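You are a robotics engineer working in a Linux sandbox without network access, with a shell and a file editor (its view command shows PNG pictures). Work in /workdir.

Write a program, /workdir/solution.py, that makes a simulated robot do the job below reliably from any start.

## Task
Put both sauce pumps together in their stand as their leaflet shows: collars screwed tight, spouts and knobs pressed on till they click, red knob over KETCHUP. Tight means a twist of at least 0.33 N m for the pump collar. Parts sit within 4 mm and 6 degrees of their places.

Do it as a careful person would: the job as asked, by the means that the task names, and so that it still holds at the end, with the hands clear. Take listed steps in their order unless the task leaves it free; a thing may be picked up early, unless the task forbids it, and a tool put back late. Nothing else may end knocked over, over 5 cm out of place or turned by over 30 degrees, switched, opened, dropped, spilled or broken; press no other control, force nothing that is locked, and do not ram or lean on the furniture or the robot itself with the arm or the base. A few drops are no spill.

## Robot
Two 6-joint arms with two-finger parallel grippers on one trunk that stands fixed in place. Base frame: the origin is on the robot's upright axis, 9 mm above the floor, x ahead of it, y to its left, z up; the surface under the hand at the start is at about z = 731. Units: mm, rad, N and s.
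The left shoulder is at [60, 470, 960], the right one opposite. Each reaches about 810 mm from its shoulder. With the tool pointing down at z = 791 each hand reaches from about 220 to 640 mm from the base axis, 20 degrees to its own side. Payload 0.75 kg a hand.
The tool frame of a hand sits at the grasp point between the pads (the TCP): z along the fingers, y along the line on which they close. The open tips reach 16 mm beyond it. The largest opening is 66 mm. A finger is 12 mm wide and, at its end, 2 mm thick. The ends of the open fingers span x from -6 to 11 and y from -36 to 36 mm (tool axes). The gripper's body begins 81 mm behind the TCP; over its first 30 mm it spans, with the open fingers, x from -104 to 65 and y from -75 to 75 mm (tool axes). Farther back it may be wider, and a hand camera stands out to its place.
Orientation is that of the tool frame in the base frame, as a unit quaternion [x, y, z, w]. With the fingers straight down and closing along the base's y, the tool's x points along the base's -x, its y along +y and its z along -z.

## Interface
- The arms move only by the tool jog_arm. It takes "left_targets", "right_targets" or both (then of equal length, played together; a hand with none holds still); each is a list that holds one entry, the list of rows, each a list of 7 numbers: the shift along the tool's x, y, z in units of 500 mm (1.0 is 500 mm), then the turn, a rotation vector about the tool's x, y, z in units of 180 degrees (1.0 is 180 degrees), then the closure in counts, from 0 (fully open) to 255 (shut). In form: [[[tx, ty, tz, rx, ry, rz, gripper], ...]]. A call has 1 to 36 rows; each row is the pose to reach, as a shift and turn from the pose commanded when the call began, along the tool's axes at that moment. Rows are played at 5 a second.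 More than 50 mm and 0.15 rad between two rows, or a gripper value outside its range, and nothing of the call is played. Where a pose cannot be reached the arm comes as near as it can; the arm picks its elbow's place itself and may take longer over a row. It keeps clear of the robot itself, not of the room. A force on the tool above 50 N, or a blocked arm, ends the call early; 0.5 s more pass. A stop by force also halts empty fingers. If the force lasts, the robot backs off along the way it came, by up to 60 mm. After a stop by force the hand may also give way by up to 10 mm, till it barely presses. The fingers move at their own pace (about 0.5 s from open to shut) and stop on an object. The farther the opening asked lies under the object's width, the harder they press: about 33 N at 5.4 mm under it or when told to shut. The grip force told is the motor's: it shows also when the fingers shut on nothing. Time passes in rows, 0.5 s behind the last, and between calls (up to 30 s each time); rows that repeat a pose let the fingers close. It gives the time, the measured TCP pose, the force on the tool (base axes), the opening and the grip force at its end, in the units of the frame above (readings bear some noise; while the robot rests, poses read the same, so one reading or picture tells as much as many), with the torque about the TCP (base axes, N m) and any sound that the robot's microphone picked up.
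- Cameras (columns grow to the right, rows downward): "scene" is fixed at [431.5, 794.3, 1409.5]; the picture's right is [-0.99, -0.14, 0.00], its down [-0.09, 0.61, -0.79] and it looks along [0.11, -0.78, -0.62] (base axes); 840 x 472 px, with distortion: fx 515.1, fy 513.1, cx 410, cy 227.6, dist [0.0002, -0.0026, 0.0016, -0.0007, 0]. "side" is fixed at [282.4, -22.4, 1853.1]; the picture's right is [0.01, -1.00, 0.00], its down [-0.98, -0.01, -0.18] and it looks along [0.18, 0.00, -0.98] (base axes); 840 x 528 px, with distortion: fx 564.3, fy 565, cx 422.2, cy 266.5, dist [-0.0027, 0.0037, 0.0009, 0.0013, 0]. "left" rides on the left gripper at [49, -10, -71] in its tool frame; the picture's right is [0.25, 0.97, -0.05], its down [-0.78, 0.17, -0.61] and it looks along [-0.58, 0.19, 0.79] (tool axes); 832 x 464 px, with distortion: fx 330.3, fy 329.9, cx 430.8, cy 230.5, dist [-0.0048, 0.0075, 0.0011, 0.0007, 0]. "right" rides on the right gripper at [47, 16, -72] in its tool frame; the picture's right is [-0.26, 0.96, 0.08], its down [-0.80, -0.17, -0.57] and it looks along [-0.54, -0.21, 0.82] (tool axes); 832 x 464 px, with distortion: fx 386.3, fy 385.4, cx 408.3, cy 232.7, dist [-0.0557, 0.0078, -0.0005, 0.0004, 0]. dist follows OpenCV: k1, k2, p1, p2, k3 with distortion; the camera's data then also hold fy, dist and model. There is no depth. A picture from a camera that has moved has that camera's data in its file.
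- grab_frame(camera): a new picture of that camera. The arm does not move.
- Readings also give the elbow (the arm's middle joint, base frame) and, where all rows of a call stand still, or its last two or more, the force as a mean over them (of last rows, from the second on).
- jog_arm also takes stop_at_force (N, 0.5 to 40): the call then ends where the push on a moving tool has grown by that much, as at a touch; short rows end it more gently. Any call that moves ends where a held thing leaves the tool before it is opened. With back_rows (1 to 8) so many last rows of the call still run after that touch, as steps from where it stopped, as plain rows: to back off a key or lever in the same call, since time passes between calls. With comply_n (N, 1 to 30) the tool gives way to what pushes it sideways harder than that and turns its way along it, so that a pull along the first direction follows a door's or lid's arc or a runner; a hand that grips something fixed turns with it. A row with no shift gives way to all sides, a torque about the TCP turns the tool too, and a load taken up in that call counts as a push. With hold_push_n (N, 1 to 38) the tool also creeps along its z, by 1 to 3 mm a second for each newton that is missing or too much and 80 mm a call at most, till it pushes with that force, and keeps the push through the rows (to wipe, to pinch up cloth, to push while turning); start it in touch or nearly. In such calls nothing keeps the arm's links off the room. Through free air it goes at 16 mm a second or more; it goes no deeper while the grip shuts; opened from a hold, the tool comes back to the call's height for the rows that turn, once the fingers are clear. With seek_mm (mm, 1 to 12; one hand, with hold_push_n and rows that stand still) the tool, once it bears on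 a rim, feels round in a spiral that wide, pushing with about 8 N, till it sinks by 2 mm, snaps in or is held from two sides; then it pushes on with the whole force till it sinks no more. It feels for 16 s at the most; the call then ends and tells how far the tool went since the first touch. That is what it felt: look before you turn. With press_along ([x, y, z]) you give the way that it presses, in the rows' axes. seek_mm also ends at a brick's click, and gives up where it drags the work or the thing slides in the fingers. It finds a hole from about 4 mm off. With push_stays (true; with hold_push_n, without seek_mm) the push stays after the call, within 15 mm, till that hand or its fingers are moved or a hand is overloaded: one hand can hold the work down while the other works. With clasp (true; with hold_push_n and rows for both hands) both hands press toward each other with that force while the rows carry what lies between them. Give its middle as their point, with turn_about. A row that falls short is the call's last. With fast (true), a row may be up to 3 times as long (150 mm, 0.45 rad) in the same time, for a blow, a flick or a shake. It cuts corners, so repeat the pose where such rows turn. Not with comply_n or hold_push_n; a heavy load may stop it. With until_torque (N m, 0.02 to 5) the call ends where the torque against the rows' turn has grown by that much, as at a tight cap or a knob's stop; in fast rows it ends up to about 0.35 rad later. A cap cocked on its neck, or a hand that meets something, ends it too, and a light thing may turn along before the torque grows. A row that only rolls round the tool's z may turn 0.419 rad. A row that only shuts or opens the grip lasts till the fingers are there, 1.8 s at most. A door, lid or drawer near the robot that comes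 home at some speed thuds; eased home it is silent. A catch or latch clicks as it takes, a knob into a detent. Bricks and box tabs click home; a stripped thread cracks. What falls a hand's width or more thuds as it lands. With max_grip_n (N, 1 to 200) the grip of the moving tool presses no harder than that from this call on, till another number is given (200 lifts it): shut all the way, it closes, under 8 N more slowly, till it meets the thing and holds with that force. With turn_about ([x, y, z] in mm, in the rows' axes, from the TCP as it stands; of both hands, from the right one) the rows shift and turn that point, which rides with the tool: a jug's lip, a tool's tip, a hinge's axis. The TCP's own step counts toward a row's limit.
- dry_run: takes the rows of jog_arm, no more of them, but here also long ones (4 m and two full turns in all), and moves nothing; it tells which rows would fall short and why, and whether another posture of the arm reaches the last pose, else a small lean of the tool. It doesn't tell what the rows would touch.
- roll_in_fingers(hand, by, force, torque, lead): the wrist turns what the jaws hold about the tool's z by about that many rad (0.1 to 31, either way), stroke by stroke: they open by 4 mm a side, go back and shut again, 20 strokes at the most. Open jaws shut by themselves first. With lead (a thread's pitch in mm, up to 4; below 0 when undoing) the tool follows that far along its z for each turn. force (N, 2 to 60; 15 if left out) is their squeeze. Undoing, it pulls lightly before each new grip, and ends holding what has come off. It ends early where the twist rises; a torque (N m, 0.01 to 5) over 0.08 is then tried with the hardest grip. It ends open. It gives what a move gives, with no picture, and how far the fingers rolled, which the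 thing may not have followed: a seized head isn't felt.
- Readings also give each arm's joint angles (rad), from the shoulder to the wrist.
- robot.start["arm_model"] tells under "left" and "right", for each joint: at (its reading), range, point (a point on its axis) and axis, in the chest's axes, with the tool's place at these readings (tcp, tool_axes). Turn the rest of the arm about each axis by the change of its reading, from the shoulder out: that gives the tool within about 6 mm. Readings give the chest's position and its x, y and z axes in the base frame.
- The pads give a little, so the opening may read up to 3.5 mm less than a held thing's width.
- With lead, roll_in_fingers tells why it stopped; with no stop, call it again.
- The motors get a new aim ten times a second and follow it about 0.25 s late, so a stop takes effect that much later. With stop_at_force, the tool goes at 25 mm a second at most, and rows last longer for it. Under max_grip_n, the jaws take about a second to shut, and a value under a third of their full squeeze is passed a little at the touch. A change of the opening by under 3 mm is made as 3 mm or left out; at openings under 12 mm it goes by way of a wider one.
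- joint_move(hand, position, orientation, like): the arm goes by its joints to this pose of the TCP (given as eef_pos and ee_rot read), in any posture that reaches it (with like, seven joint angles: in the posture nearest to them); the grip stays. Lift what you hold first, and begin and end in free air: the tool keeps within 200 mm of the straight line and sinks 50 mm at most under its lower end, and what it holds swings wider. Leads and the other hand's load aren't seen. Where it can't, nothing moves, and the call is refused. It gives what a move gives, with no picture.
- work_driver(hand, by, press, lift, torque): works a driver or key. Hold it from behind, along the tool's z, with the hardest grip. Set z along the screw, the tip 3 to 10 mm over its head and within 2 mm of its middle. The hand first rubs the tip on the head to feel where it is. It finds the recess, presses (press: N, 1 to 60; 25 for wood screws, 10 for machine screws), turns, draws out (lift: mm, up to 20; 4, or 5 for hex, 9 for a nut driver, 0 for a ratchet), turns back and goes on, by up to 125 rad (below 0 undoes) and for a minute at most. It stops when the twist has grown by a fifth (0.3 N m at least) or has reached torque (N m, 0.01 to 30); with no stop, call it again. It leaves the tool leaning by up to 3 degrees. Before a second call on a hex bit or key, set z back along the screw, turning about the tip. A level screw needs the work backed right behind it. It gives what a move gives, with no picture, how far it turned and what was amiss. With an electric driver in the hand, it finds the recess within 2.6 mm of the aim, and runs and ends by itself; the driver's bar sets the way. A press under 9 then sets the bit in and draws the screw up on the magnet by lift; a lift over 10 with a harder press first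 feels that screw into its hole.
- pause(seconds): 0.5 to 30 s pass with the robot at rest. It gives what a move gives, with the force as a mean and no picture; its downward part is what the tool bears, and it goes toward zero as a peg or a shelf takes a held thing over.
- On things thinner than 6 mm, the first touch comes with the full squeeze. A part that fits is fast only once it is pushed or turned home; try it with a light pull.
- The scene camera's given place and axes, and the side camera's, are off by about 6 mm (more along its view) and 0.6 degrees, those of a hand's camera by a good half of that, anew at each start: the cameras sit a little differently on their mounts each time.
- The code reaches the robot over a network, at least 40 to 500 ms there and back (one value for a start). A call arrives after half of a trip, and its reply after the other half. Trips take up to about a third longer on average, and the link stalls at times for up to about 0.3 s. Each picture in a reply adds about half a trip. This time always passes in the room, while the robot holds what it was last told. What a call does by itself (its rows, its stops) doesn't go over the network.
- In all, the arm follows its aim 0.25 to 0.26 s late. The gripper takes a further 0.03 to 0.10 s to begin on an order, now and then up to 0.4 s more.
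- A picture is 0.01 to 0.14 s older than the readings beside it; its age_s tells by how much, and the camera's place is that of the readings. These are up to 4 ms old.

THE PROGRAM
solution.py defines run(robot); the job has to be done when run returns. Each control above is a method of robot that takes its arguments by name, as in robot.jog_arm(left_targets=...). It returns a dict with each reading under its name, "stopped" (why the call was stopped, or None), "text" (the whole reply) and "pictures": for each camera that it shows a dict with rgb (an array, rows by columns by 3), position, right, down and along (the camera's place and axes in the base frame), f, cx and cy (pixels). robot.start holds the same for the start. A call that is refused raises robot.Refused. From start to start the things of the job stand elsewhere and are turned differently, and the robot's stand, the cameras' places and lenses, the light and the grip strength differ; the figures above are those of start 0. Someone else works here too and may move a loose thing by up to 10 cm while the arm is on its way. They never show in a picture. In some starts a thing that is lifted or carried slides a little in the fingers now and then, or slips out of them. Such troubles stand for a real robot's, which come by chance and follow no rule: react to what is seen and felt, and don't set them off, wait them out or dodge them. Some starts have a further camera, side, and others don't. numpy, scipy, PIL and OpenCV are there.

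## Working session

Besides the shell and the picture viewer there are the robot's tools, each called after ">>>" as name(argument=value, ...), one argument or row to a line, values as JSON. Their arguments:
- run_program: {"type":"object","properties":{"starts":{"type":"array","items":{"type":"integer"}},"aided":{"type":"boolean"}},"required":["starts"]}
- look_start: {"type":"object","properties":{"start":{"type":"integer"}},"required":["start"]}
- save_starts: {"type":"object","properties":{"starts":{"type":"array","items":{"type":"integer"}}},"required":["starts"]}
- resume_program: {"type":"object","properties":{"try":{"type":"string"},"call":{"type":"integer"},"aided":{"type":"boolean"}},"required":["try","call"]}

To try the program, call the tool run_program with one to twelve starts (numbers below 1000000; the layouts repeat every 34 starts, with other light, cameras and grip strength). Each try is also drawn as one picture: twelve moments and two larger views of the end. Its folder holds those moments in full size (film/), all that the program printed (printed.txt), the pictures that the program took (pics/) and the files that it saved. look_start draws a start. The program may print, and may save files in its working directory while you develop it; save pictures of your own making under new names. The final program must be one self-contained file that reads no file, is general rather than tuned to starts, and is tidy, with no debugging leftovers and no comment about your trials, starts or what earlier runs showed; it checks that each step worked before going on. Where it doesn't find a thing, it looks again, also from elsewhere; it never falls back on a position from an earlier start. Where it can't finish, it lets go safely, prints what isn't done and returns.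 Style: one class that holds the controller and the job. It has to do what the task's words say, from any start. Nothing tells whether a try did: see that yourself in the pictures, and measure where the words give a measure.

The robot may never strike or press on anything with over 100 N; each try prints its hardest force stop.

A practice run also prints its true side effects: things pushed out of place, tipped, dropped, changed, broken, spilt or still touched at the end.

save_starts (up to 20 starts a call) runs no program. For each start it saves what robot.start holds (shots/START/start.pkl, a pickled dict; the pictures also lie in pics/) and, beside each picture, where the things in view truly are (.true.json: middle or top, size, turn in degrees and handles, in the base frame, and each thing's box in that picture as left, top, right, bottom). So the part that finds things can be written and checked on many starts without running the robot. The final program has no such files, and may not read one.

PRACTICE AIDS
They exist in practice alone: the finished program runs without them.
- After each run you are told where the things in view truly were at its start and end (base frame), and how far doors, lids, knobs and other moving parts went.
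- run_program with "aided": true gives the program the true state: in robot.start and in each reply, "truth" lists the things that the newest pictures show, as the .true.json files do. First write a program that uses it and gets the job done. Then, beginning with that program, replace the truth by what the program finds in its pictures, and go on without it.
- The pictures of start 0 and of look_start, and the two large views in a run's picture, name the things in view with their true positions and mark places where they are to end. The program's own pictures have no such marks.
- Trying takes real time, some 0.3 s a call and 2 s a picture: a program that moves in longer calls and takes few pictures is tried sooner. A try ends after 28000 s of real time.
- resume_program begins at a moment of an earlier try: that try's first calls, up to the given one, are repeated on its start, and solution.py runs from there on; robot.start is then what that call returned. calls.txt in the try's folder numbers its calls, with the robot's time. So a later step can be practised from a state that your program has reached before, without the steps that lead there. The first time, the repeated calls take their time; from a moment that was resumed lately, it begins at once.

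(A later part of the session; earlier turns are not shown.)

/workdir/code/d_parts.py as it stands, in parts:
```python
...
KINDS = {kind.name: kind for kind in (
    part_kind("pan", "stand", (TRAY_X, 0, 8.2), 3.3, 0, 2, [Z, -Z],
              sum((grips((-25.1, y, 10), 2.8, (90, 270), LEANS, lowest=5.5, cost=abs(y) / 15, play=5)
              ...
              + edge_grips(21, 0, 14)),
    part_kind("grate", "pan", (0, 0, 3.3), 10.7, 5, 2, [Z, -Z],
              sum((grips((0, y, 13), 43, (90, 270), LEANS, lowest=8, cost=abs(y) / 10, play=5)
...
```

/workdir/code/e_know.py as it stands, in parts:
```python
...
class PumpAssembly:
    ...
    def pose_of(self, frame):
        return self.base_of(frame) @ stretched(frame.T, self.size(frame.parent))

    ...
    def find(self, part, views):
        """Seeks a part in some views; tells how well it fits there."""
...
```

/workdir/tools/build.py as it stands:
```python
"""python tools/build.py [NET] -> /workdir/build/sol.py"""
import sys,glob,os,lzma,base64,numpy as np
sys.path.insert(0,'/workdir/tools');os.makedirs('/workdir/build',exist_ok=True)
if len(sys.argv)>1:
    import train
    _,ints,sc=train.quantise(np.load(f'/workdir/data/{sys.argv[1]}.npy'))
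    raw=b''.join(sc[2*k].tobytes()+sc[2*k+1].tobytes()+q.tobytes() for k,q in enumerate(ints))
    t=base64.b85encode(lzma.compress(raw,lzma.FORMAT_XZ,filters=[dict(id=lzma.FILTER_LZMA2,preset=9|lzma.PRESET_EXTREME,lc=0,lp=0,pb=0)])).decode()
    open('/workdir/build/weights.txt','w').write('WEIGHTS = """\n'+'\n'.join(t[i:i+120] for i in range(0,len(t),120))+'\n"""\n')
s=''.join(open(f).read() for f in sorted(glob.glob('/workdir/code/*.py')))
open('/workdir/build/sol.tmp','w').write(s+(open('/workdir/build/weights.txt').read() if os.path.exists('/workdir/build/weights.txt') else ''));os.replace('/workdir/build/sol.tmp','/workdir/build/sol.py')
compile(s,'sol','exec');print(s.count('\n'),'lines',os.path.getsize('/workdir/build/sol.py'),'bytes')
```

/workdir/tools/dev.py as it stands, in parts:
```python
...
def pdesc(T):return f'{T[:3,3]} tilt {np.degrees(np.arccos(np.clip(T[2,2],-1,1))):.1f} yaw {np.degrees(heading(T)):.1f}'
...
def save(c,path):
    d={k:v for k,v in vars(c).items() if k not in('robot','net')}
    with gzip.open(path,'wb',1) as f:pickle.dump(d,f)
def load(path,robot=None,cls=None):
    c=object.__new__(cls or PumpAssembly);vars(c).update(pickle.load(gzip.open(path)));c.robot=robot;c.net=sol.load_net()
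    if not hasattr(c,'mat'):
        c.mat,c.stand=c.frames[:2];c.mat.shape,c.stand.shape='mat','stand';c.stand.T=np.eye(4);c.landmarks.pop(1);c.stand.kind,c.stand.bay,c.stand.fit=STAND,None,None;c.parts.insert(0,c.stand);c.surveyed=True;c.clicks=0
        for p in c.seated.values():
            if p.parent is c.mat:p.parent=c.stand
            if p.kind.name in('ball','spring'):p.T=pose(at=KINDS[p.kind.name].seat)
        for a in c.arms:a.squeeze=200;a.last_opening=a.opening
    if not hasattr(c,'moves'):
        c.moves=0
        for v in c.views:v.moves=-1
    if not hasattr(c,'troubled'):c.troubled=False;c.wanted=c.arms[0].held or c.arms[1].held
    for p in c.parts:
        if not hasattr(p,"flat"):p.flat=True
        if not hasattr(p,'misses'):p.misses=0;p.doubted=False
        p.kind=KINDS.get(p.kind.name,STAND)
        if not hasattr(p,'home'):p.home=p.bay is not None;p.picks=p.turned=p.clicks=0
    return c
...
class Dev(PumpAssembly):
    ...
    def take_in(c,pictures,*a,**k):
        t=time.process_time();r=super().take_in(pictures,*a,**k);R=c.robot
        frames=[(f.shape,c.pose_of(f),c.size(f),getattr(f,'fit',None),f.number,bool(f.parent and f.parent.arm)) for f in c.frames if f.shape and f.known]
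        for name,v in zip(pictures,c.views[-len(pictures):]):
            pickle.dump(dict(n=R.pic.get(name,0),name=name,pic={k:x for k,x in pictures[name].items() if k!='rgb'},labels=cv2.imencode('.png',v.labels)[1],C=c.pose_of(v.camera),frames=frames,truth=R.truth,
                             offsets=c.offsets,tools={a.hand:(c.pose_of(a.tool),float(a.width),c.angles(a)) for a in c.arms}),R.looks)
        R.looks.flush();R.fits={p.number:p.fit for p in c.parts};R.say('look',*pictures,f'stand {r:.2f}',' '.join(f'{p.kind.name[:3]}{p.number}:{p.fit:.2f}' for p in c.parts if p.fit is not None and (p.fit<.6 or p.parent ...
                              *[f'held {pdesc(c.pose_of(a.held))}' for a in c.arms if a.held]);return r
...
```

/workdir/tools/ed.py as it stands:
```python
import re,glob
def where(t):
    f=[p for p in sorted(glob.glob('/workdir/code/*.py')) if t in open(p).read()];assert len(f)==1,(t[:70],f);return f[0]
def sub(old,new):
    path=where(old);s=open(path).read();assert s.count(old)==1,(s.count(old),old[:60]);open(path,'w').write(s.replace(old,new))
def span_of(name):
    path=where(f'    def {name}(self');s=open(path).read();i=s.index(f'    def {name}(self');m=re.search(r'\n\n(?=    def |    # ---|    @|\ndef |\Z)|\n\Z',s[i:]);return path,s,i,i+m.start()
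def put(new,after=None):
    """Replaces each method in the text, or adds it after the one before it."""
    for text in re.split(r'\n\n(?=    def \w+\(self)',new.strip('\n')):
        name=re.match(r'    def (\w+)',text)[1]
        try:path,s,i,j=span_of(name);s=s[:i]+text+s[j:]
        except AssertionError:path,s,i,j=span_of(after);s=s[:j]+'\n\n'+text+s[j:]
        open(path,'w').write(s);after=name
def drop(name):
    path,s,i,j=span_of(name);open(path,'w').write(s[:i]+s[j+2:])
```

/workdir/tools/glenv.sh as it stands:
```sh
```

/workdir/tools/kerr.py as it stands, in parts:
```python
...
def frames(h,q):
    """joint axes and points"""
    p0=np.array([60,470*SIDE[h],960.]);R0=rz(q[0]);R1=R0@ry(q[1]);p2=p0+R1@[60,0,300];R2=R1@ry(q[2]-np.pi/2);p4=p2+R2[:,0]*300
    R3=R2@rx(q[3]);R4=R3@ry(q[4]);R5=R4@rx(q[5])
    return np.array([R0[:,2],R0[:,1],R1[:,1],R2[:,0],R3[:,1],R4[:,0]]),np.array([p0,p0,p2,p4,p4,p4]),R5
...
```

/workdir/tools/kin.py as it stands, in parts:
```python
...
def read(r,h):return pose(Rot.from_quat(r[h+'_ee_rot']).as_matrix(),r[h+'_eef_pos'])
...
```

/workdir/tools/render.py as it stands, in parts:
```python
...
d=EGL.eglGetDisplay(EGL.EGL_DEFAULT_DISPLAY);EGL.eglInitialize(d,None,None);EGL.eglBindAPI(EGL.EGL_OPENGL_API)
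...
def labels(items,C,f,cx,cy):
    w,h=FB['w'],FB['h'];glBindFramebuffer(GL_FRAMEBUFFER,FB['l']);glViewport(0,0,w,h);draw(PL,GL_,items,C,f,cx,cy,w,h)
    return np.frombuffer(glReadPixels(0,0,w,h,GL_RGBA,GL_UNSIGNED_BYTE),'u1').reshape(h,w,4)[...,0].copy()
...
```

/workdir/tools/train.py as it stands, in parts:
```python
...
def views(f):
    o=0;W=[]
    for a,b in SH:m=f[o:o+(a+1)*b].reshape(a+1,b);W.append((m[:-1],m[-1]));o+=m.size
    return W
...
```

```bash
cd /workdir && . tools/env.sh; WILD=1 bgrun /tmp/s2.log python tools/synth.py 52 7; python - <<'E'
from ed import *
sub('3.3, 0, 2, [Z, -Z],','3.3, 0, 2, [Z, -Z, X],');sub('10.7, 5, 2, [Z, -Z],','10.7, 5, 2, [Z, -Z, X],')
s=open('tools/dev.py').read()
s=s.replace("    if not hasattr(c,'troubled')","    for v in c.views:v.depth=np.broadcast_to(1e4,v.labels.shape)\n    if not hasattr(c,'troubled')").replace("    with gzip.open(path,'wb',1)","    d['views']=[Record(**{**vars(v),'depth':None}) for v in c.views]\n    with gzip.open(path,'wb',1)");open('tools/dev.py','w').write(s)
E
python tools/build.py; cat > /tmp/t1.py <<'E'
from dev import *
for f,n,k in (('023_start110/state_0051_recover',26,2),('023_start110/state_0057_recover',26,2),('023_start110/state_0067_recover',26,1),('023_start106/state_0093_pick',24,2),('023_start106/state_0086_recover',24,3),('023_start109/state_0137_recover',24,2),('023_start113/state_0095_recover',24,2),('023_start107/state_0044_seek',23,2)):
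    c=load(f'runs/{f}.pkl');p=c.frames[n];p.known=False;t=time.process_time();c.find(p,c.views[-k:]);print(f,f'{p.fit:.2f}',pdesc(c.pose_of(p)),f'{time.process_time()-t:.1f}')
E
python /tmp/t1.py; python tools/tfind.py 023_106 023_107 023_113 lim=.6
```

```text
2043 lines 443860 bytes
023_start110/state_0051_recover 0.81 [608.5  30.9 758.4] tilt 0.2 yaw -5.3 1.1
023_start110/state_0057_recover 0.76 [609.2  31.7 758.3] tilt 0.3 yaw -5.1 1.8
023_start110/state_0067_recover 0.70 [612.9  27.7 755.6] tilt 1.5 yaw -5.8 1.7
023_start106/state_0093_pick 0.44 [430.5 -72.4 758.1] tilt 9.2 yaw 177.7 2.9
023_start106/state_0086_recover 0.59 [428.8 -72.8 758.2] tilt 2.7 yaw -2.2 3.2
023_106 22s mean 0.78
023_107 19s mean 0.77
023_113 24s mean 0.74 bal:0.47[-33,403,8]t0Traceback (most recent call last):
  File "/tmp/t1.py", line 3, in <module>
    c=load(f'runs/{f}.pkl');p=c.frames[n];p.known=False;t=time.process_time();c.find(p,c.views[-k:]);print(f,f'{p.fit:.2f}',pdesc(c.pose_of(p)),f'{time.process_time()-t:.1f}')
  File "/workdir/tools/dev.py", line 26, in load
    c=object.__new__(cls or PumpAssembly);vars(c).update(pickle.load(gzip.open(path)));c.robot=robot;c.net=sol.load_net()
                                                                     ~~~~~~~~~^^^^^^
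    binary_file = GzipFile(filename, gz_mode, compresslevel)
    fileobj = self.myfileobj = builtins.open(filename, mode or 'rb')
                               ~~~~~~~~~~~~~^^^^^^^^^^^^^^^^^^^^^^^^
FileNotFoundError: [Errno 2] No such file or directory: 'runs/023_start109/state_0137_recover.pkl'
```

```bash
cd /workdir && . tools/env.sh && ps aux --sort=-%cpu | head -8 && ls data | head -80 && cat tools/env.sh && cat dev.json
```

```text
USER       PID %CPU %MEM    VSZ   RSS TTY      STAT START   TIME COMMAND
root         1  0.8  0.3  65184 13312 ?        S<Ll 21:07   0:40 /process_api --firecracker-init --addr 0.0.0.0:2024 --max-ws-buffer-size 32768 --block-local-connections --log-vsock-port 5002 --control-vsock-port 5001 --listen-vsock-port 2024 --tcp-readiness-only --auth-required
root       456  0.6  0.0      0     0 ?        I    21:07   0:34 [kdamond.0]
root        46  0.0  0.0      0     0 ?        RN   21:07   0:01 [khugepaged]
leaf_raw.npy
n1.npy
n2.npy
n3.npy
n5.npy
pano_raw.npy
real
rooms.npy
syn_41_0.npy
syn_41_1.npy
syn_41_10.npy
syn_41_11.npy
syn_41_2.npy
syn_41_3.npy
syn_41_4.npy
syn_41_5.npy
syn_41_6.npy
syn_41_7.npy
syn_41_8.npy
syn_41_9.npy
syn_42_0.npy
syn_42_1.npy
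syn_42_2.npy
syn_42_3.npy
syn_42_4.npy
syn_42_5.npy
syn_42_6.npy
syn_43_0.npy
syn_43_1.npy
syn_43_2.npy
syn_43_3.npy
syn_43_4.npy
syn_43_5.npy
syn_51_0.npy
syn_51_1.npy
syn_51_2.npy
syn_51_3.npy
wild.pkl
. /workdir/tools/glenv.sh
export LP_NUM_THREADS=0 OPENBLAS_NUM_THREADS=1 MALLOC_MMAP_THRESHOLD_=1000000000 MALLOC_TRIM_THRESHOLD_=1000000000
bgrun(){ python -c "import subprocess,sys;subprocess.Popen(sys.argv[2:],stdout=open(sys.argv[1],'w'),stderr=subprocess.STDOUT,stdin=subprocess.DEVNULL,start_new_session=True,preexec_fn=lambda:__import__('os').nice(15))" "$@"; }
waittrain(){ for i in $(seq 1 114); do pgrep -f "python3.13 tools/train.py" >/dev/null || break; sleep 5; done; }
train2(){ rm -f /dev/shm/n*.bin; bgrun /tmp/train11.log python tools/train.py "$@"; sleep 3; bgrun /tmp/train12.log python tools/train.py "$@"; }
export PYTHONPATH=$PYTHONPATH:/workdir/tools:/workdir/build
tr_(){ awk -v a=$2 -v b=$3 '$1>=a && $1<=b' $(python -c "import view;print(view.folder('$1'))")/trace.txt | grep -v " trace \|  -> (\[" | sed -E 's/ +/ /g;s/\[ /[/g;s/^ ?([0-9]+) [0-9.]+/\1/;s/ \([0-9.]+s\)//;s/ left / L /;s/ right / R /' | cut -c1-${4:-150}; }
ts_(){ tr_ $1 $2 $3 200 | grep -v "^[0-9]* travel\|^[0-9]* watch\|^[0-9]* find .* 0.00 \|^[0-9]* approach \| withdraw \|^[0-9]* -> \|^[0-9]* carry\|^[0-9]* choose" | awk '/glide/{sub(/\] \[[^]]*\] F/,"] F");sub(/Mz [^ ]* /,"")} {print}' | cut -c1-${4:-130}; }
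{"minutes": 16, "patience": 170, "until": "barrel", "drops": ["pan", "grate", "jar", "lid"], "per": {"110": {"skip": ["pan", "grate"], "drops": ["jar", "jar", "lid", "lid"]}, "111": {"skip": ["pan", "grate"], "drops": ["lid", "lid", "lid"]}, "107": {"until": "jar", "drops": ["pan", "pan", "grate", "grate"]}, "109": {"until": "jar", "drops": ["pan", "pan", "grate", "grate"]}, "112": {"until": "jar", "drops": ["pan", "pan", "pan"]}, "113": {"until": "jar", "drops": ["grate", "grate", "grate"]}}}
```

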